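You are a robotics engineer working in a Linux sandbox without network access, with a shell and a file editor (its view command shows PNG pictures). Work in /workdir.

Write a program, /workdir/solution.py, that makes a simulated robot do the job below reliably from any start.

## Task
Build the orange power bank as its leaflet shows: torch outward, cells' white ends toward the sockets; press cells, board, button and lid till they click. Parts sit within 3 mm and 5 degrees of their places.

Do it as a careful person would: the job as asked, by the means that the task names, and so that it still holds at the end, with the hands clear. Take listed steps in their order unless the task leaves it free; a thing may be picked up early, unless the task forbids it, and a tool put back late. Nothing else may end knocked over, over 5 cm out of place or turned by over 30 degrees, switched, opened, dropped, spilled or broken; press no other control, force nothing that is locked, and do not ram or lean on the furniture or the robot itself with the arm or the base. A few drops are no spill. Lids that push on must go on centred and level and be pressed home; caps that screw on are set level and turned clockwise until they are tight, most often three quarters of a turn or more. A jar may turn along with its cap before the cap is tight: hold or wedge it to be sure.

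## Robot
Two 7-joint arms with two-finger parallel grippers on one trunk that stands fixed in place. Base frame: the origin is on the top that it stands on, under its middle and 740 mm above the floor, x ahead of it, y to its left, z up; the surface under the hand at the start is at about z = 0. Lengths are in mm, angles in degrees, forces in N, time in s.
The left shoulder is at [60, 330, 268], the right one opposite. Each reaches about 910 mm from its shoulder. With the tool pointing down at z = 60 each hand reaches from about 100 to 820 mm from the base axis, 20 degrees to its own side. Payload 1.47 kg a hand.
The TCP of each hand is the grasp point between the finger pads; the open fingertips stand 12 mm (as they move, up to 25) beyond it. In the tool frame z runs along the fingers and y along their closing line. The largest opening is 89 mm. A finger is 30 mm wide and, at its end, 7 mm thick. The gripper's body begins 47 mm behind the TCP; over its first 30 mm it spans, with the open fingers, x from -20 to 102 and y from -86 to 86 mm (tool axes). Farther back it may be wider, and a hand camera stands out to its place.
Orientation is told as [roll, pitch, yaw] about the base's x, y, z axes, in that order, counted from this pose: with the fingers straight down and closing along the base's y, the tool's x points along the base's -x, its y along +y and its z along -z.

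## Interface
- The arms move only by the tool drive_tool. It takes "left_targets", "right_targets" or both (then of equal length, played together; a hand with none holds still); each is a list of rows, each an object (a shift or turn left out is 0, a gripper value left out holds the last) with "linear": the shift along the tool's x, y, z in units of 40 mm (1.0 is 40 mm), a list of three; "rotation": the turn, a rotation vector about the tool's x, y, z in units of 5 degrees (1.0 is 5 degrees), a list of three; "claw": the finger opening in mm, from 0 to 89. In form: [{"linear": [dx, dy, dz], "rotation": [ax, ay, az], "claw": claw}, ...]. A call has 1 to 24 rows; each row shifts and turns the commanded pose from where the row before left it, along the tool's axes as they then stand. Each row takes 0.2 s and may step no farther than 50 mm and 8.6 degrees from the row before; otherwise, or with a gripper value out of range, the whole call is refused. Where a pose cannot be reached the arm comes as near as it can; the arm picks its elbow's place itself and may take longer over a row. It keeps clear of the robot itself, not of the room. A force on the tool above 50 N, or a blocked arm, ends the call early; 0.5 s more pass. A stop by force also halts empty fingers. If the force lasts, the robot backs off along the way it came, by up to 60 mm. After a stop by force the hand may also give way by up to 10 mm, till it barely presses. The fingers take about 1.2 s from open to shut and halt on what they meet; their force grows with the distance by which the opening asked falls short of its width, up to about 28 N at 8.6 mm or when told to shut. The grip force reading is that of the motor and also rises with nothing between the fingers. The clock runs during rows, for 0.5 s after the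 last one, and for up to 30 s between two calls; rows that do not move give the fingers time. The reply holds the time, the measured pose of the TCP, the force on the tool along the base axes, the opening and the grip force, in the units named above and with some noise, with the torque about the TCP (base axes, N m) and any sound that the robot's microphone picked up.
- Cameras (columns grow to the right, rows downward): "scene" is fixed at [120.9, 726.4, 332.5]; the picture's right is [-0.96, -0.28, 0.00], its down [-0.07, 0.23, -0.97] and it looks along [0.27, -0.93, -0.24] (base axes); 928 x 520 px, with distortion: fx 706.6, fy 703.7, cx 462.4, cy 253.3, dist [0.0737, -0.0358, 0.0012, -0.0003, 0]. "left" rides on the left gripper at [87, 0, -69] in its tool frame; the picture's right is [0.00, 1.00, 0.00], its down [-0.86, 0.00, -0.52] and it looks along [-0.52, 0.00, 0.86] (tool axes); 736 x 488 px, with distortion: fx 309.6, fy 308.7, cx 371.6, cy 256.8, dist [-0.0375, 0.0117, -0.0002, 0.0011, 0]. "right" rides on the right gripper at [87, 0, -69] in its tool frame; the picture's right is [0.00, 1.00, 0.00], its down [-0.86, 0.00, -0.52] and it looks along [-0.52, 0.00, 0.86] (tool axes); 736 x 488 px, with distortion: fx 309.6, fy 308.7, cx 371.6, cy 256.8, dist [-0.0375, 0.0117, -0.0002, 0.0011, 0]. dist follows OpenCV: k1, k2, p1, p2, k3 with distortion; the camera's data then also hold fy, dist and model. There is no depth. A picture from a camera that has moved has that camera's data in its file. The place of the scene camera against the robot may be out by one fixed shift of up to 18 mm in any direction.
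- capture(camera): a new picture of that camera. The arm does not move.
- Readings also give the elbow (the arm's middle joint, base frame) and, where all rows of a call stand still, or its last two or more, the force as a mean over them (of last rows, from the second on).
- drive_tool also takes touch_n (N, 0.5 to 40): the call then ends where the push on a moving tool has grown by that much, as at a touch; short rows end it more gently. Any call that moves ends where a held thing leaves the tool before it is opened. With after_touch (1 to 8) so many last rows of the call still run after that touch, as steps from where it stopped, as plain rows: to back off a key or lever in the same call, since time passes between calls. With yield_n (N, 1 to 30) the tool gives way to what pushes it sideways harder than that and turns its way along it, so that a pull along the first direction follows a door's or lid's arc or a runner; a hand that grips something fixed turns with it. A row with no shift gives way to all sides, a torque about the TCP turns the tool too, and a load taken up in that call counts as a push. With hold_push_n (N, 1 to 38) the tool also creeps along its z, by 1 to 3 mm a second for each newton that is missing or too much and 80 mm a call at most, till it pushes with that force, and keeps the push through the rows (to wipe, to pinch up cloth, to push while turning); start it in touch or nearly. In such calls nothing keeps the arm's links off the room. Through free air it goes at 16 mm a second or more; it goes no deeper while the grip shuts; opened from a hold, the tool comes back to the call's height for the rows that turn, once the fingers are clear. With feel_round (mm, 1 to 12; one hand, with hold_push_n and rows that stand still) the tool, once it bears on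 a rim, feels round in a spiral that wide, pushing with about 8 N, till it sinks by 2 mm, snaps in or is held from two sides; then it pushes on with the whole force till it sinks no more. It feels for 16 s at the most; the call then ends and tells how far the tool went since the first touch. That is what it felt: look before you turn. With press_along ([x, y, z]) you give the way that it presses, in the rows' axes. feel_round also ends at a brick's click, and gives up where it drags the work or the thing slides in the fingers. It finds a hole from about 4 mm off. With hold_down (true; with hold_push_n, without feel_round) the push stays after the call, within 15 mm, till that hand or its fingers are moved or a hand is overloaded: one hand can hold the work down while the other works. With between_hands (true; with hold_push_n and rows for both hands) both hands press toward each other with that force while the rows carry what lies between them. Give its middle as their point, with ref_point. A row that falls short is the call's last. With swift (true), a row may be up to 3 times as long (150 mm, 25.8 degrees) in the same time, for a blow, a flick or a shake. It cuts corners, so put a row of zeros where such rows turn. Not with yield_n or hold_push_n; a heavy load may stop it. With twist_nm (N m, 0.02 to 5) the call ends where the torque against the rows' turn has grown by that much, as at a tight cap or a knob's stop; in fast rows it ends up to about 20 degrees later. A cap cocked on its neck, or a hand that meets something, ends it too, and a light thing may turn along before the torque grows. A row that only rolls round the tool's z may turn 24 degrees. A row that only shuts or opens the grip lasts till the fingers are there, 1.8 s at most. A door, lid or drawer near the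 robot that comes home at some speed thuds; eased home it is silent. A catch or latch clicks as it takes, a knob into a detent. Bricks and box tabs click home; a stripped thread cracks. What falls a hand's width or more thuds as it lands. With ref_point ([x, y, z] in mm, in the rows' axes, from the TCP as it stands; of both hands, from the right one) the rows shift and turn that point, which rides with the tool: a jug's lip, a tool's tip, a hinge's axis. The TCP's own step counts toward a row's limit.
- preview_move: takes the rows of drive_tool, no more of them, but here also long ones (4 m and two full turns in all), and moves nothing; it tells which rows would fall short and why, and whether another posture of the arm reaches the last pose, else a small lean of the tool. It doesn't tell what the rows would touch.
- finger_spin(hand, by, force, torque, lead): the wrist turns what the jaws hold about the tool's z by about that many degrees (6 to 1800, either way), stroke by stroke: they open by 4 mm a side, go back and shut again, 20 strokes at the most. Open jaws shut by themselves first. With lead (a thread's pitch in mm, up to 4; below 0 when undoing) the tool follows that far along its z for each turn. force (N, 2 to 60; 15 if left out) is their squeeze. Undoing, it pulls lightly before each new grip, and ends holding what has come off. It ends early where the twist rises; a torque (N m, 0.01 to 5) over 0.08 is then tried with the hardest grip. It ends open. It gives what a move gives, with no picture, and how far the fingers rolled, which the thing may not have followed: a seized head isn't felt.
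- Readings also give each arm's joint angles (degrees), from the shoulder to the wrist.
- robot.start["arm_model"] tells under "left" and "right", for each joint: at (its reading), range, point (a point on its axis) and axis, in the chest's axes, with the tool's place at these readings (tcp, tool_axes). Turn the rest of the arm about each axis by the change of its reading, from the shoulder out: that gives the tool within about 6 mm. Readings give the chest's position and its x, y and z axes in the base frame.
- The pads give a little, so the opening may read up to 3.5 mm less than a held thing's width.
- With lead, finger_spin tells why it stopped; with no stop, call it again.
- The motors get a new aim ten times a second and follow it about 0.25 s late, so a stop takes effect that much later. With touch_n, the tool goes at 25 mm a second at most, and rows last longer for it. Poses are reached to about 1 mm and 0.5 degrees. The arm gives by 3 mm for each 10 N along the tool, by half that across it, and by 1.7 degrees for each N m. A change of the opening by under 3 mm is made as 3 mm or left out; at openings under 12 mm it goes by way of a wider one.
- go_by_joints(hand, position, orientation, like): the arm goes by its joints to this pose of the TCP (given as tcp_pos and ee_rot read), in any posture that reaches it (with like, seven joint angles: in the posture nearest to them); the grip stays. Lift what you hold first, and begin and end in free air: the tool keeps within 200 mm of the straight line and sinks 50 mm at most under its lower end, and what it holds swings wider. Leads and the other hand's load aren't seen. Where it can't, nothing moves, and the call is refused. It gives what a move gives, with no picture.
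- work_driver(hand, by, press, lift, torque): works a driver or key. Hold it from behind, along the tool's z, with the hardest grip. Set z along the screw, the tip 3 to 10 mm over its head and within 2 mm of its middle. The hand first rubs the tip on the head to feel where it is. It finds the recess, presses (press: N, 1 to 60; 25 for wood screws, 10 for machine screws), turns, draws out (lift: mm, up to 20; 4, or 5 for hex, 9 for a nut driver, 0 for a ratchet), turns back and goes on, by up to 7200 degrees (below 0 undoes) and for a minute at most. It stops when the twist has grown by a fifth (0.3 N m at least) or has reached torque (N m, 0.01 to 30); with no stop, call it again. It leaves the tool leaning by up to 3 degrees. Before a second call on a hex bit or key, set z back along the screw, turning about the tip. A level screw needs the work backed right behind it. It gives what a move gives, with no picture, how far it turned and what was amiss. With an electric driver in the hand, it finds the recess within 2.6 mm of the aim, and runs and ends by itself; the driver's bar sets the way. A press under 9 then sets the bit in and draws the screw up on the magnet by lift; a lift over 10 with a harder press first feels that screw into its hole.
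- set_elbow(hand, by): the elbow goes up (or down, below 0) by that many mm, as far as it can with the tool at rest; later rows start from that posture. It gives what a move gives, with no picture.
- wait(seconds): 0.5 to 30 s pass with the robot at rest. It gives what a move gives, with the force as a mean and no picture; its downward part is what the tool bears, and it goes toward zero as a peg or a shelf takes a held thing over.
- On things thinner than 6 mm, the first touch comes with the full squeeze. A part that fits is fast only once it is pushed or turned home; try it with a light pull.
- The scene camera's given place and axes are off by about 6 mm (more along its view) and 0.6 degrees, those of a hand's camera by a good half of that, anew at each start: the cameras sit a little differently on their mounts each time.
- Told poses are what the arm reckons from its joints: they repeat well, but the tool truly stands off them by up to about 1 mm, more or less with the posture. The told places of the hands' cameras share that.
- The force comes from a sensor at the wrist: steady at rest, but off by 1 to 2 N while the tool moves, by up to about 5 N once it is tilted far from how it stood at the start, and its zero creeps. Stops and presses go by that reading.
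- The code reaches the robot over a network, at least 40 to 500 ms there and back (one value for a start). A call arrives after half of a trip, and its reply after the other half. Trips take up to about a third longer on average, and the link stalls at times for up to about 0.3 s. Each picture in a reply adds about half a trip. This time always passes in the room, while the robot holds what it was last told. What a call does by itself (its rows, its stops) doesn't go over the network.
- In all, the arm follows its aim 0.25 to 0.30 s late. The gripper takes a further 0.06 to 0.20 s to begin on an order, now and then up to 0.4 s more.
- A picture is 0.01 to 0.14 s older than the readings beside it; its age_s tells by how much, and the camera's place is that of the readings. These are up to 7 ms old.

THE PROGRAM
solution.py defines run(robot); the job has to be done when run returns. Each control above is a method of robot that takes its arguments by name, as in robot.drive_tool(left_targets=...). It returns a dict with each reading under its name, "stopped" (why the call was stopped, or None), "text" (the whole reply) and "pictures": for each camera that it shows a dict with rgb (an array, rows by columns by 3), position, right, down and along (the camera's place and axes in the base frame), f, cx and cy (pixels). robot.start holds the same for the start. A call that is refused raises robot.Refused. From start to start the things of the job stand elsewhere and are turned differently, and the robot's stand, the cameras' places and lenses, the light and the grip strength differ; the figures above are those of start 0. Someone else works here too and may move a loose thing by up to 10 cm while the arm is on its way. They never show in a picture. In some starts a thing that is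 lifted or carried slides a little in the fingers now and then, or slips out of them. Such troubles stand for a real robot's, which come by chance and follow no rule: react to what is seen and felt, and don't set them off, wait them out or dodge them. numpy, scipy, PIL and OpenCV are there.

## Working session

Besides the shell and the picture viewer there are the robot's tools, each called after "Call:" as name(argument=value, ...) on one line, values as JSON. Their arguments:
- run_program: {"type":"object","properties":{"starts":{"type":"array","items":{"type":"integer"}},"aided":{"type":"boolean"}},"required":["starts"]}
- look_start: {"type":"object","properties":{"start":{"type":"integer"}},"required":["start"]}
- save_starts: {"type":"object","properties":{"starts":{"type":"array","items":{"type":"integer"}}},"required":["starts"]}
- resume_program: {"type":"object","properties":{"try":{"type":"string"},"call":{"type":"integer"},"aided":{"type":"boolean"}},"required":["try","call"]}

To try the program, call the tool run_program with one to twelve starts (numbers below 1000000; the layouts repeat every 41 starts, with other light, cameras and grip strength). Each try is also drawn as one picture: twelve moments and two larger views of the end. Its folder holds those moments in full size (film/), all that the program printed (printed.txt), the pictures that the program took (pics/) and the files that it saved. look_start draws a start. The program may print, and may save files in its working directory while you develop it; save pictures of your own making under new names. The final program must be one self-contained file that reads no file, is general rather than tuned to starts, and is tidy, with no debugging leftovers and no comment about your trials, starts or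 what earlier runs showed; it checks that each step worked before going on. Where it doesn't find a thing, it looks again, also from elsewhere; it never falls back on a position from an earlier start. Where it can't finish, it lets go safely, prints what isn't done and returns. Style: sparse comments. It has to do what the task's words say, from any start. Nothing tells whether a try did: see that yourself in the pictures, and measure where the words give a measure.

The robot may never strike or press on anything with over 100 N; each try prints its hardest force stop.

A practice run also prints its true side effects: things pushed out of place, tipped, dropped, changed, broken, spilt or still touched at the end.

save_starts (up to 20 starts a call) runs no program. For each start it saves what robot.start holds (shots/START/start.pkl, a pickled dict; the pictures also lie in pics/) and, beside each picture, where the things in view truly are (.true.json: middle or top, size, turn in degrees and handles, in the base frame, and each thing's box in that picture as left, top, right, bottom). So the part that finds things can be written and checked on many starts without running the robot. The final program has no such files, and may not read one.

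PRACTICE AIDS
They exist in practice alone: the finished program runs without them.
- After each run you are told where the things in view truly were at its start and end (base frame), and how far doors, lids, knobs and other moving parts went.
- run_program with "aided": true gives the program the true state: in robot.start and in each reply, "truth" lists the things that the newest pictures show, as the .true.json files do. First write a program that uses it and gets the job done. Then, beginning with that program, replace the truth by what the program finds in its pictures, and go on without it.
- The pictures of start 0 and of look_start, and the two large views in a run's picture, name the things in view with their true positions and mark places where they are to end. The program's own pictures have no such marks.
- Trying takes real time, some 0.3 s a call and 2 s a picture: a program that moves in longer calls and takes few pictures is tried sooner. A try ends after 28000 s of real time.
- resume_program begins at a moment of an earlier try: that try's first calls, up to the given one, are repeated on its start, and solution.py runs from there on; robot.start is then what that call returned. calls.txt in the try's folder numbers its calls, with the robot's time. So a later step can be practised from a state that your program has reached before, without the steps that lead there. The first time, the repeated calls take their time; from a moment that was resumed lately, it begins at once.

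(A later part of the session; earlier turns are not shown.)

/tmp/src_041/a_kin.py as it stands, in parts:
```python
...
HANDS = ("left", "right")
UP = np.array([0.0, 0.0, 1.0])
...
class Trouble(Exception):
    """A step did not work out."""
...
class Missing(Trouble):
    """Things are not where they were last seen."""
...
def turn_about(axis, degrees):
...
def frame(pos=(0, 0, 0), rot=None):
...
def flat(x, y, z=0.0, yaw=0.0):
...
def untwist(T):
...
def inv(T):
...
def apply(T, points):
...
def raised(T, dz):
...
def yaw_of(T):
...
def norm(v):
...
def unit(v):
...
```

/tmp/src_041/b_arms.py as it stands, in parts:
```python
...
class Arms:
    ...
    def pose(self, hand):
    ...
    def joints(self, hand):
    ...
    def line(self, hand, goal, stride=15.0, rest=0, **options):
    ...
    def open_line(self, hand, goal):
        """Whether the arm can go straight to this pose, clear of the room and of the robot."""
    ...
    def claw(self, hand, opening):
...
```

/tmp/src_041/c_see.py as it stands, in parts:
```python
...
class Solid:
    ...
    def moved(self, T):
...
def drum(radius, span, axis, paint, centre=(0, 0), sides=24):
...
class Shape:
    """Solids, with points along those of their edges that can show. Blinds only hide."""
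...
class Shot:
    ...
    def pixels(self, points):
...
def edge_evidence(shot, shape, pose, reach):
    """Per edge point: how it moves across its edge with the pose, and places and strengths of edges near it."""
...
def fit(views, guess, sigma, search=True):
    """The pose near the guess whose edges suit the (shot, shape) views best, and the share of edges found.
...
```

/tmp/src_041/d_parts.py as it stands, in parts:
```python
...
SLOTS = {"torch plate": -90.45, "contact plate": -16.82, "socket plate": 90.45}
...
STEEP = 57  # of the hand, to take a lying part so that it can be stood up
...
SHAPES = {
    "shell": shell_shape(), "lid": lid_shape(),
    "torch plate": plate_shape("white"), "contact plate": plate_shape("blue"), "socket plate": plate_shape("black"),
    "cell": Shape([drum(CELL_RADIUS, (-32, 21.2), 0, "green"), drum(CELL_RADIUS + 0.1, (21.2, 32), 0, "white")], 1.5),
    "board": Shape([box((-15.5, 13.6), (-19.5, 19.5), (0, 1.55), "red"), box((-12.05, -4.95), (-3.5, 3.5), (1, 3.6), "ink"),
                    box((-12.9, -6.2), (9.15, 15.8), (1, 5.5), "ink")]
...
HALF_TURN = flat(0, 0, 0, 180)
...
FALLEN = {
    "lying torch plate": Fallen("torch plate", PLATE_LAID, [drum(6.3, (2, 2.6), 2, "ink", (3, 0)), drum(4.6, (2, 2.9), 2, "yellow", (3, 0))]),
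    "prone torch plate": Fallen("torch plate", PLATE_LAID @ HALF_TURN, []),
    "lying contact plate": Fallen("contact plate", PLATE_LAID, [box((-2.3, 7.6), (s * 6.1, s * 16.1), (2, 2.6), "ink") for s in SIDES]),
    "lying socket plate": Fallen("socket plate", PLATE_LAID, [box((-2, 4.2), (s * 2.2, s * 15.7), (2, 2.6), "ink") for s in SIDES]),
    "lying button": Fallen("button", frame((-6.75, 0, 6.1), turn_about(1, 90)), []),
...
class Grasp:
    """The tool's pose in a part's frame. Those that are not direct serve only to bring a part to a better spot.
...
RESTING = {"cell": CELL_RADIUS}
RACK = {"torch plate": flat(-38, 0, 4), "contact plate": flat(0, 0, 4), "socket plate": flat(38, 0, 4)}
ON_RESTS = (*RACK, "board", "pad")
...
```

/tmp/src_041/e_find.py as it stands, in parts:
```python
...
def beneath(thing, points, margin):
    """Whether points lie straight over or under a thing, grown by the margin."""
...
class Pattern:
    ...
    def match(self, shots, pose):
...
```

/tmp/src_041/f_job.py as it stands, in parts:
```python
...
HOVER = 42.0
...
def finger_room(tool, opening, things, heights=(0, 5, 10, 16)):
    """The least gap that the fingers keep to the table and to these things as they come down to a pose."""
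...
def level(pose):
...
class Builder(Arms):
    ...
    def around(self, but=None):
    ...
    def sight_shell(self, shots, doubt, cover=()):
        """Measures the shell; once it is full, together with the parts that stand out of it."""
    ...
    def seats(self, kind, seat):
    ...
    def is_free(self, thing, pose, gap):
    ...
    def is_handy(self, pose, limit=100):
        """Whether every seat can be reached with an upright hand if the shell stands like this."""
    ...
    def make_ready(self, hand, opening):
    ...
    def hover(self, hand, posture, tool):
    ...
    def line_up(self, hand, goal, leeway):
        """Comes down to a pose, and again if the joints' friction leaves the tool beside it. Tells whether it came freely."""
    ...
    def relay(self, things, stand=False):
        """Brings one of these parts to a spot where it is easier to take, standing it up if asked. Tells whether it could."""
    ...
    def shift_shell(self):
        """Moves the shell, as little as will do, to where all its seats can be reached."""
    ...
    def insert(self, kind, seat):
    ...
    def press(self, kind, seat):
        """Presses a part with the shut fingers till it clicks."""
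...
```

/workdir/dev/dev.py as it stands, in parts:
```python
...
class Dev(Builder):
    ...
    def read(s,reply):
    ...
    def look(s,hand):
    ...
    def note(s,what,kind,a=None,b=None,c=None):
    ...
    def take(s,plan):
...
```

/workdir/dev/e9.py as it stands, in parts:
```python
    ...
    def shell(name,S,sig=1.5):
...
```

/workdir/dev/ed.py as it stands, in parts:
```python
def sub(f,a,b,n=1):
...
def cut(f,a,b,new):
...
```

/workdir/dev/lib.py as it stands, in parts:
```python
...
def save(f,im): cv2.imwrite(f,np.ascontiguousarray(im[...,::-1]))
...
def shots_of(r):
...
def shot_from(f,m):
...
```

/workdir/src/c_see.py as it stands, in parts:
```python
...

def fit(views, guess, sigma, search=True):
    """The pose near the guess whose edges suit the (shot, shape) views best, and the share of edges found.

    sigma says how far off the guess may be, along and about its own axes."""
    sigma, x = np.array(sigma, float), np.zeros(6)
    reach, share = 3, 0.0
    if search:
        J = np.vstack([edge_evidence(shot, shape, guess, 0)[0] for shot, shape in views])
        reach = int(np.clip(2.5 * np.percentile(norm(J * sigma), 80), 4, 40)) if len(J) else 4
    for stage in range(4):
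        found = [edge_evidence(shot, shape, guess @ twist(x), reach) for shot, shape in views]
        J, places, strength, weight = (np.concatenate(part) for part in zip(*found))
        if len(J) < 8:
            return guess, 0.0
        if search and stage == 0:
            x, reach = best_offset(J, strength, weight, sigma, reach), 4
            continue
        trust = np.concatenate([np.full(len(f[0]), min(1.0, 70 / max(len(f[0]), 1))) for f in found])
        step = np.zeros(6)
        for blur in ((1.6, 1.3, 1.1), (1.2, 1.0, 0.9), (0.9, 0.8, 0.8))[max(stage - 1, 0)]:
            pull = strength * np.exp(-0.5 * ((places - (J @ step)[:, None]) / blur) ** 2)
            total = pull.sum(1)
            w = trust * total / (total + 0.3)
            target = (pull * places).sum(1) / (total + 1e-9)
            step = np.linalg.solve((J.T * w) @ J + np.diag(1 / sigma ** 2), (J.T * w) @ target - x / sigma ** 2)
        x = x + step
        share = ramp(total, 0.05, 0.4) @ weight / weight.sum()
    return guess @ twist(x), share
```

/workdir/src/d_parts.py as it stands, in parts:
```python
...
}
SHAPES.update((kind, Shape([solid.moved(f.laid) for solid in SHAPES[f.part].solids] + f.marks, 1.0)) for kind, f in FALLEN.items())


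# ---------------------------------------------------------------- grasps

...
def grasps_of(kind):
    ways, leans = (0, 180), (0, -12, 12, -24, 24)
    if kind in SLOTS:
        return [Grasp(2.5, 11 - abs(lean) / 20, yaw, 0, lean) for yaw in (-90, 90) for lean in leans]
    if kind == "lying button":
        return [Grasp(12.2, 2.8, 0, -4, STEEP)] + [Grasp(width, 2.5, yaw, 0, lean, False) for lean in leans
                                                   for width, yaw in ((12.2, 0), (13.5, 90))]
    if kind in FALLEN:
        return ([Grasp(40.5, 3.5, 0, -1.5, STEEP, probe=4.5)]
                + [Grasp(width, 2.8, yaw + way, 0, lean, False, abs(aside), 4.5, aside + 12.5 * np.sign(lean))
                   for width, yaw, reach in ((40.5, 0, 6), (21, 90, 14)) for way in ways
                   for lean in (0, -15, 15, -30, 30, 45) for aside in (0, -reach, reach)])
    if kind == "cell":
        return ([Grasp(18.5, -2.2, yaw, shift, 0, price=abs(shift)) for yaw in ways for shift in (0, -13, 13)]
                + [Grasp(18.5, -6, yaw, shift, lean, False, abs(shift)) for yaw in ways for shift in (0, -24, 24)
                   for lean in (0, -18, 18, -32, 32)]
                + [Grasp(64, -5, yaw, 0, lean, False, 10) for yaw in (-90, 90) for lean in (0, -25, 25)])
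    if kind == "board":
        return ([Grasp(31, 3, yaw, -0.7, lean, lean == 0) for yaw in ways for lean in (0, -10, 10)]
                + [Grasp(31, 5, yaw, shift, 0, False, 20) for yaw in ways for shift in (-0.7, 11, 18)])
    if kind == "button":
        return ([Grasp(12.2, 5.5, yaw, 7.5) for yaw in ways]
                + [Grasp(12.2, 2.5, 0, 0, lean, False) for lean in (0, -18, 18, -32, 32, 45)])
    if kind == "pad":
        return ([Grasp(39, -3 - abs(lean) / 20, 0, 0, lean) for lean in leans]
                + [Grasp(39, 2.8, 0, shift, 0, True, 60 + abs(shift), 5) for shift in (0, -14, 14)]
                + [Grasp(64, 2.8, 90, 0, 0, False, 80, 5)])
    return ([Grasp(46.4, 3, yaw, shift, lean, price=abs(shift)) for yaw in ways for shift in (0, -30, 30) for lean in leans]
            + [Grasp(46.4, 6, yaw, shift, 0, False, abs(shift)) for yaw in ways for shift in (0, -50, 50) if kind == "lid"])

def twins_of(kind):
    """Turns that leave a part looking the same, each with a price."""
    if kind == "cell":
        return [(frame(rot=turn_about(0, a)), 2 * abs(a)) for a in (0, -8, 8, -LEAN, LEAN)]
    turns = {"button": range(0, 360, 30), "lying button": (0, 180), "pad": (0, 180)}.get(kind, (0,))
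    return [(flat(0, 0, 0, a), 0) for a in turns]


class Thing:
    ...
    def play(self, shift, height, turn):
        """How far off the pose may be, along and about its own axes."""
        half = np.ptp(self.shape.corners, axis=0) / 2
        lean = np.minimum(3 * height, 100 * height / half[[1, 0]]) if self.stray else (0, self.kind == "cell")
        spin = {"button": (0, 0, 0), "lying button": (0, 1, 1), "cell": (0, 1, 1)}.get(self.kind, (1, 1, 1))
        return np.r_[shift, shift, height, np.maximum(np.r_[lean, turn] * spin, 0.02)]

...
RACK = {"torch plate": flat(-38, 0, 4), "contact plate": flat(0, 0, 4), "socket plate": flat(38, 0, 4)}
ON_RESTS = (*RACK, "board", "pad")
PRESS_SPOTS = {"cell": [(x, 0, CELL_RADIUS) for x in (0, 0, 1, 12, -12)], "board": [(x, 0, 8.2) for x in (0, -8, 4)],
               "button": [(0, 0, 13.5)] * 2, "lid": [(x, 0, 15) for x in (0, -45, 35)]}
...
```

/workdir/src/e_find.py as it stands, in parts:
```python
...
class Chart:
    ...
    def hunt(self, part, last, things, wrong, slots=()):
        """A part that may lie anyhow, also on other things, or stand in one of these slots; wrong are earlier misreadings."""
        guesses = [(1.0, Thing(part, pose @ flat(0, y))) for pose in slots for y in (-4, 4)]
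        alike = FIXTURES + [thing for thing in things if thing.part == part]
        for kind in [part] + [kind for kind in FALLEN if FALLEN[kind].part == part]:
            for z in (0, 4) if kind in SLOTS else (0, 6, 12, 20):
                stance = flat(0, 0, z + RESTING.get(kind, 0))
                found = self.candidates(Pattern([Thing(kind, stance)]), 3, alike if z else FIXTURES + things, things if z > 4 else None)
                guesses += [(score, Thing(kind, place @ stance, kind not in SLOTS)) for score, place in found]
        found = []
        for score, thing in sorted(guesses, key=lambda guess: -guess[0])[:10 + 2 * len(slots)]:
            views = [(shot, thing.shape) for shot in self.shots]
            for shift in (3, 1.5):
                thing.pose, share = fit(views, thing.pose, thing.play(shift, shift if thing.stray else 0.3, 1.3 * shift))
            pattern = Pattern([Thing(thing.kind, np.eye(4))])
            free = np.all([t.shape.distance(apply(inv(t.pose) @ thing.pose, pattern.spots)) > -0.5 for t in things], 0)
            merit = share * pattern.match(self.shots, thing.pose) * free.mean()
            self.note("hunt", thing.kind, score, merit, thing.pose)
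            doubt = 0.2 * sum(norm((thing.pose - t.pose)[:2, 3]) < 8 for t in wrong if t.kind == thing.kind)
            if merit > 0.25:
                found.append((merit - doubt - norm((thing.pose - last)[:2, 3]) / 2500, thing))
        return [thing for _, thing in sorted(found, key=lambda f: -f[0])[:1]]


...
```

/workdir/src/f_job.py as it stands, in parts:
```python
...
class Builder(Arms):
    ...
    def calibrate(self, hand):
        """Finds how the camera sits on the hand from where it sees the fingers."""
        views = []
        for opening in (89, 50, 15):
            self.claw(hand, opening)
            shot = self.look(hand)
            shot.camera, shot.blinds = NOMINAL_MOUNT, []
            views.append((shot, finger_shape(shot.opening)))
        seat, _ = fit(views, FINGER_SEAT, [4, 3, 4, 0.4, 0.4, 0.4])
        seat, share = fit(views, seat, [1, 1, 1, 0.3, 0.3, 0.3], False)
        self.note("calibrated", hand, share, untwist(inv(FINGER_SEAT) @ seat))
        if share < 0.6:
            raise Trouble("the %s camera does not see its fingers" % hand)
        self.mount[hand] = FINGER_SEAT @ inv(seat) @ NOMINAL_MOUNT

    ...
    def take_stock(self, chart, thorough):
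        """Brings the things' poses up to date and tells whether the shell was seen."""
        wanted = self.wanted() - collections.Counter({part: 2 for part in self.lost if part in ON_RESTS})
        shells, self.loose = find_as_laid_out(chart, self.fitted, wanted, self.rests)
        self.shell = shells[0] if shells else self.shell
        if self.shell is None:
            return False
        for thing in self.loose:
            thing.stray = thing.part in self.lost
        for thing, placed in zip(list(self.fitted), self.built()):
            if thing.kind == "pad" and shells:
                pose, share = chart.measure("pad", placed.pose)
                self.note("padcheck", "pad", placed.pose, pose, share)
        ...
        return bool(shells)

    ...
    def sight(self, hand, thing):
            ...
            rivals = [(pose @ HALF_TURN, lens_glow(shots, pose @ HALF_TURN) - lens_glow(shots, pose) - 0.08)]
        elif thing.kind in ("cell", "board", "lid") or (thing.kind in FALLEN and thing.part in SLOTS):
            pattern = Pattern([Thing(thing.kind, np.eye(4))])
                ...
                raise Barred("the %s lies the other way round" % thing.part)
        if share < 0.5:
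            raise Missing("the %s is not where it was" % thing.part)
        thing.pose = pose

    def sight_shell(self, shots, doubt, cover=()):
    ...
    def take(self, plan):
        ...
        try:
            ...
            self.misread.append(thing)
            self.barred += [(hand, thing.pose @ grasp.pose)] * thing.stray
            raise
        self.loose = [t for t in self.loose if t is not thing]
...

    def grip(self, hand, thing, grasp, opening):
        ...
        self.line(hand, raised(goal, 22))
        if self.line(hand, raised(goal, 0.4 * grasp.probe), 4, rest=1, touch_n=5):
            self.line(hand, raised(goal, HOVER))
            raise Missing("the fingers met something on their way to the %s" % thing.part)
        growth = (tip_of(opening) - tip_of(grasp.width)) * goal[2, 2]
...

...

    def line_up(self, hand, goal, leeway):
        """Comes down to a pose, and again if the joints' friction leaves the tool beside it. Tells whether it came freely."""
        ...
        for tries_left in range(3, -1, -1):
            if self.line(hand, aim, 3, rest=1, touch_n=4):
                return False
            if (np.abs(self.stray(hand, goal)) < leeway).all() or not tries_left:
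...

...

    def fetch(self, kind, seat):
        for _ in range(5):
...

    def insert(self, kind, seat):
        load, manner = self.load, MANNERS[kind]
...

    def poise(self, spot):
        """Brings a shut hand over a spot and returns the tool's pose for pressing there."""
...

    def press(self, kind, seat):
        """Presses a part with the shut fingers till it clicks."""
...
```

View /workdir/pics/t.png

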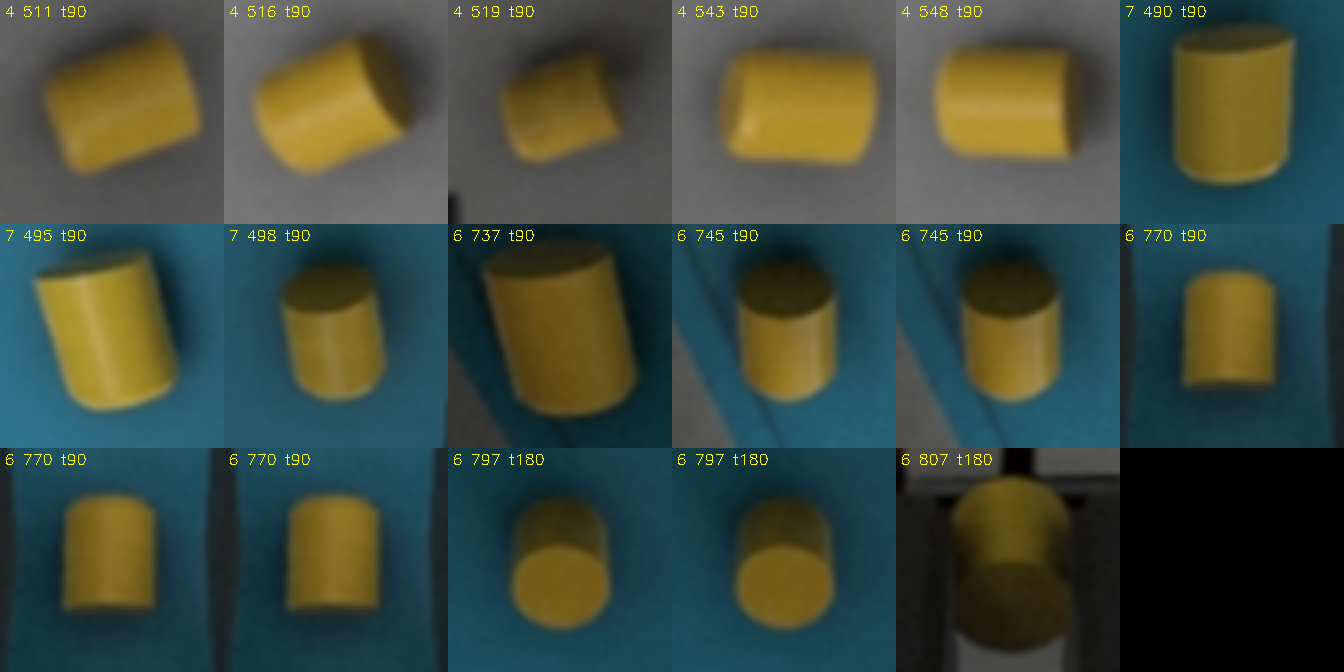

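```bash
cd /workdir; python3 dev/s.py 044_start3 0.9 - 661r 664r; cp pics/t.png pics/t1.png; python3 dev/s.py 044_start5 0.9 - 492r 496r; python3 -c "
import cv2,numpy as np
cv2.imwrite('pics/t.png',np.vstack([cv2.imread('pics/t1.png'),cv2.imread('pics/t.png')]))"; grep -h -E '^>> #[0-9]+ (sight|check) ' runs/04[34]*/log.txt runs/038*/log.txt | python3 -c "
import sys,re,collections,numpy as np
D=collections.defaultdict(list)
for l in sys.stdin:
    m=re.match(r'>> #\d+ (\w+) ([a-z ]+) \[.*?\] ([\d.]+)(.*)',l)
    if 'tilt 90' in m[4] and 'lying' not in m[2]: continue
    D[m[1],m[2]].append(float(m[3]))
for k,v in sorted(D.items()): print(k,len(v),sorted(v)[:5],np.median(v))"
```

```text
('check', 'board') 19 [0.86, 0.89, 0.91, 0.93, 0.94] 0.95
('check', 'button') 27 [0.86, 0.87, 0.88, 0.92, 0.92] 0.99
('check', 'cell') 89 [0.63, 0.72, 0.72, 0.73, 0.74] 0.92
('check', 'contact plate') 23 [0.61, 0.63, 0.71, 0.77, 0.82] 0.87
('check', 'lid') 13 [0.91, 1.0, 1.0, 1.0, 1.0] 1.0
('check', 'pad') 29 [0.87, 0.9, 0.91, 0.92, 0.92] 0.97
('check', 'socket plate') 22 [0.56, 0.63, 0.65, 0.66, 0.66] 0.92
('check', 'torch plate') 23 [0.94, 0.95, 0.95, 0.96, 0.96] 0.97
('sight', 'board') 24 [0.81, 0.81, 0.83, 0.84, 0.84] 0.92
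('sight', 'button') 35 [0.39, 0.73, 0.77, 0.8, 0.81] 0.93
('sight', 'cell') 105 [0.0, 0.02, 0.06, 0.22, 0.4] 0.87
('sight', 'contact plate') 23 [0.8, 0.87, 0.88, 0.89, 0.89] 0.93
('sight', 'lid') 14 [0.93, 0.93, 0.94, 0.94, 0.94] 0.955
('sight', 'lying button') 2 [0.88, 0.95] 0.915
('sight', 'lying socket plate') 3 [0.66, 0.68, 0.96] 0.68
('sight', 'lying torch plate') 2 [0.91, 0.99] 0.95
('sight', 'pad') 30 [0.57, 0.69, 0.72, 0.75, 0.81] 0.875
('sight', 'shell') 4 [0.93, 0.94, 0.95, 0.95] 0.945
('sight', 'socket plate') 25 [0.48, 0.81, 0.85, 0.85, 0.86] 0.93
('sight', 'torch plate') 26 [0.7, 0.87, 0.9, 0.9, 0.91] 0.94
```

View /workdir/pics/t.png

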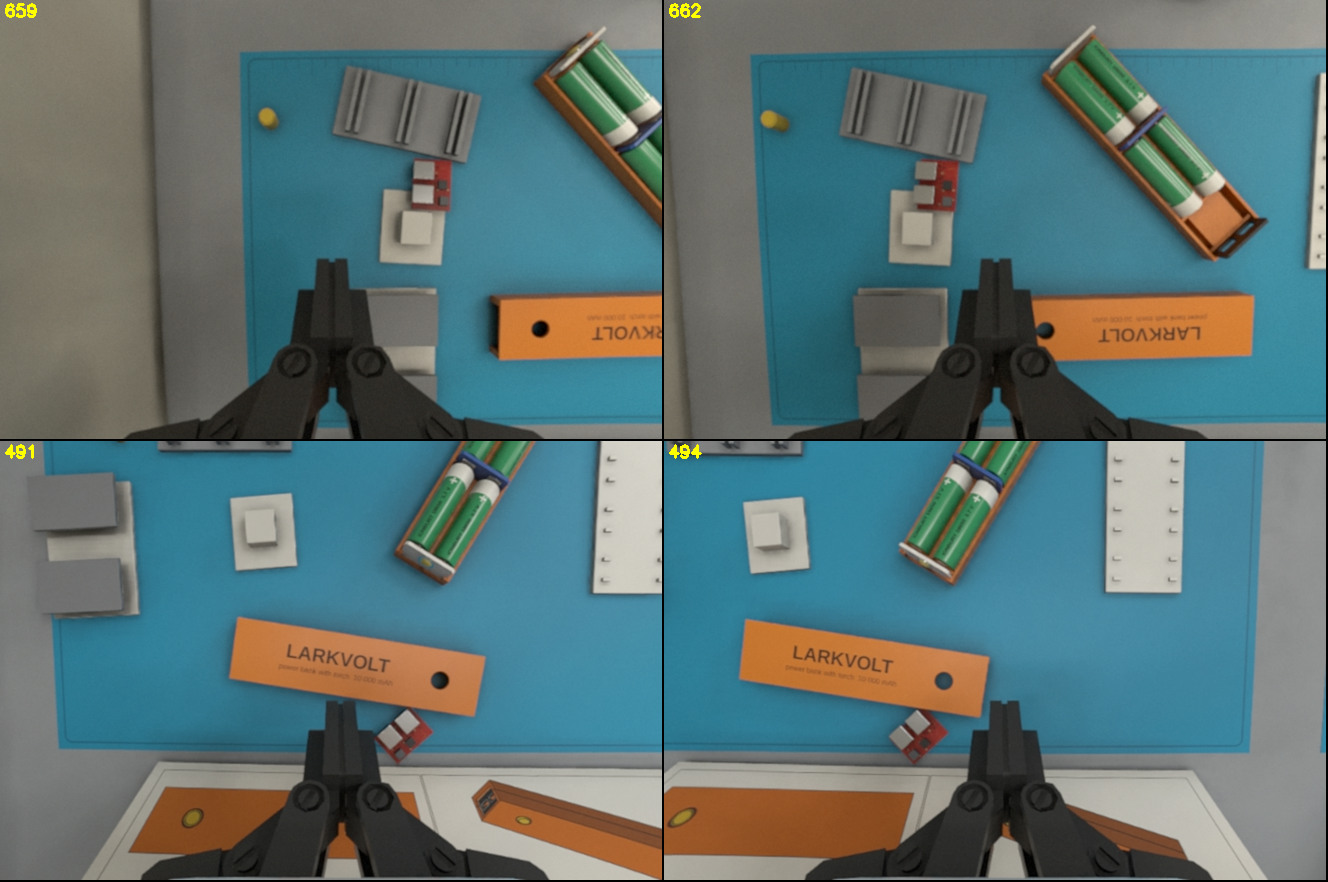

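```bash
cd /workdir; sed -n 30,51p dev/lib.py; cat > dev/b1.py <<'E'
exec(open('/workdir/dev/lib.py').read())
laid=FALLEN['lying button'].laid
def mk(solids): return Shape([s.moved(laid) for s in solids],1.0)
models={'a':mk([drum(6.1,(0,12.5),2,'yellow'),drum(5.4,(12.5,13.5),2,'yellow')]),'b':mk([drum(6.1,(0,12.2),2,'yellow'),drum(5.0,(12.2,13.5),2,'yellow')]),
 'c':mk([drum(6.1,(0,12.8),2,'yellow'),drum(5.2,(12.8,13.5),2,'yellow')])}
ims=[]
for run,ns in (('044_start4',(519,551,583,615,647)),('044_start7',(498,532,564,596,627)),('044_start6',(666,699,745,770))):
    S=shots_of(run); K=sorted(S)
    for n in ns:
        shots=[shot_from(*S[k]) for k in K if n-12<=k<=n]; t=[t for t in shots[-1].m['truth'] if 'button' in t['name']][0]
        best=max((fit([(s,SHAPES['lying button']) for s in shots],flat(*t['centre'][:2],0,a),[1.5,1.5,1,.02,.02,10]) for a in range(0,180,20)),key=lambda f:f[1])
        out=[]
        for k,M in models.items():
            f=[fit([(s,M) for s in shots],best[0]@T,[1.5,1.5,1,.02,1,3]) for T in (np.eye(4),HALF_TURN)]
            out.append('%s %.2f %.2f'%(k,f[0][1],f[1][1]))
            if k=='a': p=max(f,key=lambda f:f[1])[0]
        print(run,n,len(shots),'%.2f'%best[1],'yaw %.0f'%yaw_of(p),out)
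        sh=shots[0]; u,v=sh.pixels(p[:3,3]+[0,0,6]).astype(int); im=cv2.resize(cv2.getRectSubPix(sh.rgb.astype('u1'),(50,50),(float(u),float(v))),None,fx=4,fy=4,interpolation=cv2.INTER_CUBIC)
        e=(sh.pixels(apply(p,[8,0,6]))-[u,v]+25)*4; cv2.circle(im,tuple(e.astype(int).tolist()),3,(255,0,0),-1); ims.append(im)
save('pics/t.png',np.vstack([np.hstack(ims[i:i+7]) for i in (0,7)]))
E
python3 dev/b1.py
```

```text
    for k,uv in enumerate(pts):
        for u in uv: cv2.circle(im,tuple((((u-[x0,y0]+.5)*sc-.5)*16).astype(int).tolist()),14,[(0,255,0),(255,0,255),(255,255,0),(0,255,255)][k%4],-1,cv2.LINE_AA,4)
    return im
def montage(ims,W=1560):
    rows=[];cur=[]
    for im in ims:
        if cur and sum(i.shape[1] for i in cur)+im.shape[1]>W: rows.append(cur);cur=[]
        cur.append(im)
    rows.append(cur); R=[]
    for r in rows:
        h=max(i.shape[0] for i in r); R.append(np.hstack([cv2.copyMakeBorder(i,0,h-i.shape[0],0,2,0) for i in r]))
    w=max(r.shape[1] for r in R)
    return np.vstack([cv2.copyMakeBorder(r,0,2,0,w-r.shape[1],0) for r in R])
def runof(r): return sorted(glob.glob('/workdir/runs/%03d_*'%int(r)))[0]
def shots_of(r):
    d=runof(r); meta=pickle.load(open(d+'/meta.pkl','rb')); files=sorted(glob.glob(d+'/pics/*.png'),key=lambda f:int(f.split('/')[-1].split('_')[0]))[-len(meta):]
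    return {n:(f,m) for f,(n,m) in zip(files,sorted(meta.items()))}
def shot_from(f,m):
    p=json.load(open(f[:-4]+'.json')); p['rgb']=cv2.imread(f)[...,::-1]
    sh=Shot(p,m['tcp'],m['opening'],NOMINAL_MOUNT if m['mount'] is None else m['mount']); sh.blinds=[(finger_shape(round(sh.opening)),sh.tool@FINGER_SEAT,1.0)]; sh.m=m; sh.hand=m['hand']
    return sh
def runof(r): return sorted(glob.glob('/workdir/runs/%03d_*'%int(r)))[0] if str(r).isdigit() else '/workdir/runs/'+r
044_start4 519 3 0.85 yaw 82 ['a 0.81 0.81', 'b 0.80 0.74', 'c 0.85 0.84']
044_start4 551 3 0.82 yaw 82 ['a 0.83 0.79', 'b 0.85 0.75', 'c 0.81 0.83']
044_start4 583 3 0.82 yaw 82 ['a 0.82 0.73', 'b 0.83 0.67', 'c 0.78 0.75']
044_start4 615 3 0.84 yaw 82 ['a 0.88 0.85', 'b 0.89 0.80', 'c 0.85 0.87']
044_start4 647 3 0.89 yaw 81 ['a 0.85 0.79', 'b 0.84 0.72', 'c 0.88 0.86']
044_start7 498 3 0.90 yaw 119 ['a 0.86 0.84', 'b 0.86 0.82', 'c 0.86 0.88']
044_start7 532 3 0.80 yaw -64 ['a 0.77 0.79', 'b 0.74 0.71', 'c 0.80 0.81']
044_start7 564 3 0.82 yaw 118 ['a 0.77 0.73', 'b 0.75 0.70', 'c 0.81 0.76']
044_start7 596 3 0.87 yaw 118 ['a 0.91 0.86', 'b 0.90 0.79', 'c 0.90 0.88']
044_start7 627 3 0.86 yaw -62 ['a 0.85 0.87', 'b 0.86 0.82', 'c 0.86 0.94']
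044_start6 666 3 0.82 yaw 74 ['a 0.81 0.74', 'b 0.78 0.70', 'c 0.83 0.78']
044_start6 699 3 0.83 yaw -104 ['a 0.76 0.81', 'b 0.76 0.75', 'c 0.79 0.85']
044_start6 745 3 0.94 yaw 73 ['a 0.89 0.89', 'b 0.86 0.83', 'c 0.93 0.87']
044_start6 770 2 0.88 yaw -140 ['a 0.85 0.91', 'b 0.79 0.90', 'c 0.86 0.91']
```

View /workdir/pics/t.png

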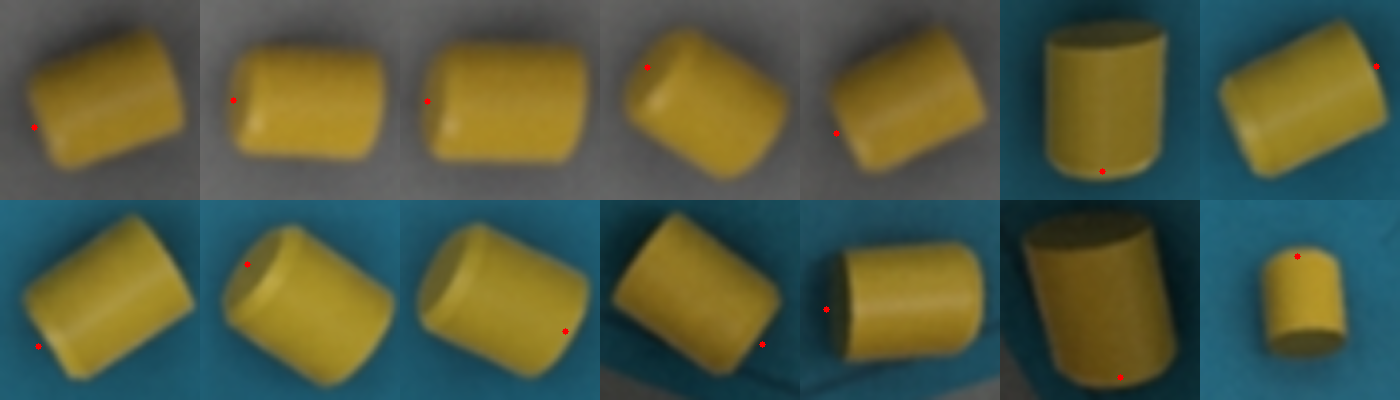

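```bash
cd /workdir; cat > dev/b1.py <<'E'
exec(open('/workdir/dev/lib.py').read())
laid=FALLEN['lying button'].laid
def mk(solids): return Shape([s.moved(laid) for s in solids],0.7)
def M(h,r): return mk([drum(6.1,(0,13.5-h),2,'yellow'),drum(r,(13.5-h,13.5),2,'yellow')])
models={'a':M(1,5.4),'b':M(1.3,5.0),'c':M(.7,5.2),'d':M(1,5.1)}
def misfit(shot,shape,pose):
    J,places,strength,weight=edge_evidence(shot,shape,pose,3)
    rows=(weight==1)&(strength.max(1)>0.3)
    A,off=np.c_[J[rows],np.ones(rows.sum())],places[rows,strength[rows].argmax(1)]
    A=A[:,[0,1,2,5,6]]; w=np.ones(len(A))
    for _ in range(3):
        miss=off-A@np.linalg.lstsq(A*w[:,None],off*w,rcond=None)[0]; w=1/np.sqrt(1+(miss/.5)**2)
    return np.log1p((miss/.3)**2).mean()
truth={'044_start4':82,'044_start7':118,'044_start6':74}
for run,ns in (('044_start4',(519,551,583,615,647,679,711)),('044_start7',(498,532,564,596,627,658)),('044_start6',(666,699,745,770))):
    S=shots_of(run); K=sorted(S)
    for n in ns:
        shots=[shot_from(*S[k]) for k in K if n-12<=k<=n]; t=[t for t in shots[-1].m['truth'] if 'button' in t['name']][0]
        p,s=fit([(s,SHAPES['lying button']) for s in shots],flat(*t['centre'][:2],0,truth[run] if n!=770 else 40),[1.5,1.5,1,.02,.02,10])
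        print(run,n,'%.2f'%s,[(k,np.array([misfit(s,m,p@HALF_TURN)-misfit(s,m,p) for s in shots]).round(2).tolist()) for k,m in models.items()])
E
python3 dev/b1.py
```

```text
044_start4 519 0.85 [('a', [0.37, -0.14, -0.18]), ('b', [0.17, 0.17, 0.26]), ('c', [0.57, -0.03, -0.08]), ('d', [0.61, 0.0, -0.08])]
044_start4 551 0.81 [('a', [0.52, 0.0, 0.21]), ('b', [0.56, 0.34, 0.34]), ('c', [0.17, -0.0, 0.61]), ('d', [0.48, 0.05, 0.22])]
044_start4 583 0.80 [('a', [0.38, 0.1, 0.22]), ('b', [0.47, 0.37, 0.4]), ('c', [0.09, 0.03, 0.36]), ('d', [0.39, 0.14, 0.3])]
044_start4 615 0.84 [('a', [0.3, 0.35, 0.52]), ('b', [0.46, 0.52, 0.48]), ('c', [0.02, -0.05, 0.13]), ('d', [0.26, 0.36, 0.44])]
044_start4 647 0.89 [('a', [0.27, 0.01, 0.01]), ('b', [0.03, 0.2, 0.15]), ('c', [0.62, 0.06, 0.09]), ('d', [0.24, 0.08, 0.1])]
044_start4 679 0.87 [('a', [0.25, -0.24, 0.03]), ('b', [0.58, 0.09, 0.17]), ('c', [0.12, -0.12, 0.08]), ('d', [0.26, -0.14, 0.1])]
044_start4 711 0.88 [('a', [0.29, -0.16, 0.05]), ('b', [0.17, 0.12, 0.21]), ('c', [0.59, -0.29, 0.03]), ('d', [0.41, -0.17, 0.08])]
044_start7 498 0.89 [('a', [-0.21, 0.1, 0.04]), ('b', [0.1, 0.46, 0.14]), ('c', [0.03, -0.01, 0.07]), ('d', [-0.12, 0.1, 0.16])]
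044_start7 532 0.80 [('a', [0.4, 0.09, -0.12]), ('b', [0.2, 0.06, 0.21]), ('c', [0.63, 0.26, 0.03]), ('d', [0.46, 0.14, -0.03])]
044_start7 564 0.82 [('a', [0.03, 0.3, -0.14]), ('b', [0.06, -0.0, -0.07]), ('c', [0.85, 0.09, 0.02]), ('d', [0.04, 0.27, -0.06])]
044_start7 596 0.86 [('a', [0.56, 0.25, 0.54]), ('b', [0.79, 0.41, 0.51]), ('c', [0.12, 0.12, 0.21]), ('d', [0.47, 0.19, 0.56])]
044_start7 627 0.86 [('a', [0.51, -0.08, 0.48]), ('b', [0.78, 0.2, 0.28]), ('c', [0.2, -0.11, 0.3]), ('d', [0.52, -0.04, 0.66])]
044_start7 658 0.87 [('a', [0.78, 0.1, 0.18]), ('b', [0.33, 0.31, 0.31]), ('c', [0.37, 0.3, -0.2]), ('d', [0.76, 0.38, 0.18])]
044_start6 666 0.82 [('a', [0.14, 0.26, -0.03]), ('b', [0.07, 0.23, 0.11]), ('c', [0.9, 0.13, 0.1]), ('d', [0.04, 0.29, 0.05])]
044_start6 699 0.83 [('a', [0.07, 0.61, 0.11]), ('b', [0.22, 0.72, 0.09]), ('c', [0.19, 0.24, 0.62]), ('d', [0.1, 0.51, 0.15])]
044_start6 745 0.94 [('a', [-0.05, -0.0, 0.11]), ('b', [0.08, 0.2, 0.25]), ('c', [0.11, 0.16, 0.12]), ('d', [0.07, 0.18, 0.14])]
044_start6 770 0.88 [('a', [0.06, -0.3]), ('b', [-0.07, -0.49]), ('c', [-0.17, -0.13]), ('d', [-0.16, -0.33])]
```

```bash
cd /workdir; cat > /tmp/e.py <<'E'
exec(open('/workdir/dev/ed.py').read())
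sub('c_see','''def fit(views, guess''','''def outline_misfit(shot, shape, pose):
    """How badly a shape's outline suits a picture, whatever its exact place in it."""
    J, places, strength, weight = edge_evidence(shot, shape, pose, 3)
    rows = (weight == 1) & (strength.max(1) > 0.3)
    if rows.sum() < 20:
        return 1.0
    A, offsets = np.c_[J[rows][:, [0, 1, 2, 5]], np.ones(rows.sum())], places[rows, strength[rows].argmax(1)]
    miss = np.zeros(len(A))
    for _ in range(3):
        trust = 1 / np.hypot(1, 2 * miss)
        miss = offsets - A @ np.linalg.lstsq(A * trust[:, None], offsets * trust, rcond=None)[0]
    return np.log1p((miss / 0.3) ** 2).mean()


def fit(views, guess''')
sub('d_parts','''for kind, f in FALLEN.items())
''','''for kind, f in FALLEN.items())
ROUND_TOPPED = Shape([drum(radius, span, 0, "yellow", (0, 6.1)) for radius, span in ((6.1, (-6.75, 5.6)), (5.1, (5.6, 6.75)))], 0.7)
ON_END = frame((0, 10.5, 20.27), turn_about(0, 90))
''')
sub('d_parts','''        return [Grasp(12.2, 2.8, 0, -4, STEEP)] + [Grasp(width, 2.5, yaw, 0, lean, False) for lean in leans
                                                   for width, yaw in ((12.2, 0), (13.5, 90))]''',
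'''        return [Grasp(12.2, 2.8, 0, -4, STEEP)] + [Grasp(width, 2.5, yaw + way, 0, lean, False, abs(aside), 0, aside) for lean in leans
                                                   for width, yaw in ((12.2, 0), (13.5, 90)) for way in ways for aside in (0, -10, 10)]''')
sub('d_parts','''for shift in (-0.7, 11, 18)])''','''for shift in (-0.7, 11, 18)]
                + [Grasp(31, 2.5, yaw, 7.5, lean, False, 0, 0, 9 * np.sign(lean)) for yaw in ways for lean in (-20, 20, -32, 32)])''')
sub('d_parts','''"lying button": (0, 180), "pad"''','''"pad"''')
sub('d_parts','''else (0, self.kind == "cell")''','''else (0, 4 * (self.kind in SLOTS) + (self.kind == "cell"))''')
sub('d_parts','''def twins_of(kind):''','''POINTING = [Grasp(0, 0, yaw, 0, lean) for lean in (0, -12, 12, -24, 24) for yaw in (0, 180)]


def twins_of(kind):''')
sub('e_find','''            for z in (0, 4) if kind in SLOTS else (0, 6, 12, 20):
                stance = flat(0, 0, z + RESTING.get(kind, 0))
''','''            stances = [(z, flat(0, 0, z + RESTING.get(kind, 0))) for z in ((0, 4) if kind in SLOTS else (0, 6, 12, 20))]
            for z, stance in stances + [(0, ON_END)] * (kind in SLOTS):
''')
sub('f_job','''if part in ON_RESTS})''','''if part not in ("cell", "lid")})''')
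sub('d_parts','''ON_RESTS = (*RACK, "board", "pad")
''','')
sub('f_job','''        elif thing.kind in ("cell", "board", "lid") or (thing.kind in FALLEN and thing.part in SLOTS):''','''        elif thing.kind == "lying button":
            misfits = [sum(outline_misfit(shot, ROUND_TOPPED, T) for shot in shots) for T in (pose, pose @ HALF_TURN)]
            rivals = [(pose @ HALF_TURN, misfits[0] - misfits[1] - 0.05)]
            self.note("ends", thing.kind, misfits[0], misfits[1])
        elif thing.kind in ("cell", "board", "lid", *FALLEN):''')
sub('f_job','''        if share < 0.5:
            raise Missing("the %s is not where it was" % thing.part)
        thing.pose = pose
''','''        if share < (0.65 if thing.part == "button" else 0.5):
            raise Missing("the %s is not where it was" % thing.part)
        thing.pose = level(pose) if thing.kind in SLOTS else pose
''')
sub('f_job','''            self.barred += [(hand, thing.pose @ grasp.pose)] * thing.stray
''','')
sub('f_job','''        if self.line(hand, raised(goal, 0.4 * grasp.probe), 4, rest=1, touch_n=5):
            self.line(hand, raised(goal, HOVER))
''','''        if not self.line_up(hand, raised(goal, 0.4 * grasp.probe), (3, 0.8 if thing.kind in SLOTS else 2), 5):
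            self.barred.append((hand, goal))
            self.line(hand, raised(goal, HOVER))
''')
sub('f_job','''            self.claw(hand, opening)
            self.line(hand, raised(goal, HOVER))
            raise Missing("the fingers did not''','''            self.barred.append((hand, goal))
            self.claw(hand, opening)
            self.line(hand, raised(goal, HOVER))
            raise Missing("the fingers did not''')
sub('f_job','def line_up(self, hand, goal, leeway):','def line_up(self, hand, goal, leeway, touch=4):')
sub('f_job','rest=1, touch_n=4):\n                return False','rest=1, touch_n=touch):\n                return False')
cut('f_job','    def fetch(self','    def insert(self','''    def shove(self, thing):
        """Pushes a part toward free room with the shut fingers, so that a standing plate falls over. Tells whether it could."""
        things, corners, standing = self.around(thing), apply(thing.pose, thing.shape.corners), thing.kind in SLOTS
        x, y, z = (corners.min(0) + corners.max(0)) / 2
        for far, turn in itertools.product((22, 38, 55), (0, 180, 90, 270, 45, 135, 225, 315)[:2 if standing else None]):
            way = flat(x, y, 2 * z - 7 if standing else max(z - 1.5, 0.5), yaw_of(thing.pose) + turn)
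            start, push = way @ flat(apply(inv(way), corners)[:, 0].min() - 12, 0, 0, 90), way[:3, 0] * far
            if not self.is_free(thing, frame(push) @ thing.pose, 10):
                continue
            tool = self.point_at(start, [grasp for grasp in POINTING if all(
                finger_room(frame(part * push + UP) @ start @ grasp.pose, 0, things) > 1 for part in (0, 0.5, 1))])
            if tool is not None:
                hand = self.hand
                self.line(hand, raised(tool, 25))
                if self.line(hand, tool, 2, rest=1, touch_n=3):
                    self.line(hand, raised(self.aim[hand], 1))
                self.line(hand, frame(push + 3 * unit(push)) @ self.aim[hand], 2.5, touch_n=8)
                self.line(hand, frame(-5 * unit(push)) @ self.aim[hand], 3)
                self.line(hand, raised(self.aim[hand], HOVER), 8)
                self.lost[thing.part] = frame(push) @ thing.pose
                return True
        return False

    def fetch(self, kind, seat):
        for _ in range(5):
            things = [thing for thing in self.loose if thing.part == kind]
            in_the_way = [thing for thing in things if beneath(self.shell, apply(thing.pose, thing.shape.points[::5]), 0).any()]
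            things = in_the_way or things
            if not things:
                raise Missing("no %s is to be seen" % kind)
            first = things[0]
            slotted = first.kind in SLOTS and any(beneath(t, first.pose[None, :3, 3], 0)[0] for t in (self.shell, *self.rests.values()))
            if first.kind in SLOTS and first.stray and not slotted and self.shove(first):
                raise Missing("the %s had to be laid over to show which way is up" % kind)
            if first.kind in FALLEN:
                moved = (not first.stray and self.relay(things, stand=True)) or self.relay(things)
            elif kind == "lid" and in_the_way and first.stray and self.relay(things):
                raise Missing("the lid has lain on the pads")
            else:
                plan = self.plan(things, self.seats(kind, seat))
                self.note("plan", kind, plan)
                if plan.hand:
                    return self.take(plan)
                moved = self.relay(things) if self.is_handy(self.shell.pose) else self.shift_shell()
            if not moved:
                if not slotted and self.shove(first):
                    raise Missing("the %s had to be pushed clear" % kind)
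                break
        self.barred.clear()
        raise Missing("the %s cannot be brought to its place" % kind)

''')
cut('f_job','    def poise(self','    def press(self','''    def point_at(self, spot, grasps):
        """Brings a shut hand over a spot, held in the easiest of these ways, and returns the tool's pose on the spot."""
        options = [(*self.posture(hand, spot @ grasp.pose, 0, self.joints(hand)), hand, grasp) for hand in HANDS for grasp in grasps]
        for _, posture, hand, grasp in sorted((o for o in options if o[1] is not None), key=lambda o: o[0] + o[3].price):
            with contextlib.suppress(Barred):
                self.make_ready(hand, 0)
                self.hover(hand, posture, spot @ grasp.pose)
                return spot @ grasp.pose
        return None

    def poise(self, spot):
        """Readies a shut hand for pressing on a spot of the shell and returns the tool's pose there."""
        for tool in (spot @ grasp.pose for grasp in POINTING):
            if norm(untwist(inv(self.aim[self.hand]) @ tool)[3:]) < 30 and self.open_line(self.hand, tool):
                self.claw(self.hand, 0)
                return tool
        tool, before = self.point_at(spot, POINTING), self.shell.pose
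        if tool is None:
            raise Trouble("no hand reaches the spot to be pressed")
        self.sight_shell([self.look(self.hand)], 2.5)
        return self.shell.pose @ inv(before) @ tool

''')
E
python3 /tmp/e.py; cat dev/ed.py; cat dev/embed.py dev/off.py; grep -n "ON_RESTS" src/*
```

```text
def sub(f,a,b,n=1):
    f='/workdir/src/'+f+'.py' if '/' not in f else f
    s=open(f).read(); assert s.count(a)>=1,(f,a); open(f,'w').write(s.replace(a,b,n))
def cut(f,a,b,new):
    f='/workdir/src/'+f+'.py' if '/' not in f else f
    s=open(f).read(); i=s.index(a); j=s.index(b,i+1) if b else len(s); open(f,'w').write(s[:i]+new+s[j:])
# embed.py run meta N | embed.py run state K  -> prints EMBED line, and the call to resume from
import sys,glob,pickle,re
d='/workdir/runs/'+sys.argv[1]
if sys.argv[2]=='meta': b=pickle.dumps(pickle.load(open(d+'/meta.pkl','rb'))[int(sys.argv[3])]); n=int(sys.argv[3])
else:
    b=open(d+'/state%s.pkl'%sys.argv[3],'rb').read(); n=int(re.search(r'>> #(\d+) ==== STEP %s '%sys.argv[3],open(d+'/log.txt').read())[1])
open('/workdir/solution.py','a').write("EMBED='%s'\n"%b.hex())
calls=open(d+'/calls.txt').read().strip().split('\n'); mine=[l for l in open(d+'/log.txt') if l.startswith('#')]
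print(d.split('/')[-1],'calls',len(calls),calls[-1],'mine',len(mine),'->',n+int(calls[-1].split()[0])-len(mine))
exec(open('/workdir/dev/lib.py').read())
for f in ('b_arms','e_find','f_job'): exec(open(f'/workdir/src/{f}.py').read())
def offline(run,n):
    m=pickle.load(open('/workdir/runs/%s/meta.pkl'%run,'rb')); m=m[max(k for k in m if k<=n)]
    B=Builder.__new__(Builder); things=[Thing(*t) for t in m['things']]; i=[t.kind for t in things].index('shell'); B.shell=things[i]
    B.fitted=[Thing(*s) for s in STEPS[:len(things)-i-1]]; B.loose=[t for t in things[:i] if 'rest' not in t.kind and t.kind not in('mast','arm base')]; B.rests={t.kind:t for t in things[:i] if 'rest' in t.kind}
    B.todo=STEPS[len(B.fitted):]; B.barred=[]; B.hand=m['hand']; B.load=None; B.note=lambda *a:None
    B.state={h+'_joint angles':PARKED[h] for h in HANDS}
    if 'room' in m: B.room=Room(m['room'])
    else: S=shots_of(run); B.room=Room(np.array(mat_corner([shot_from(*S[k]) for k in S if S[k][1]['opening']<5][:3]))-[5,0])
    return B
```

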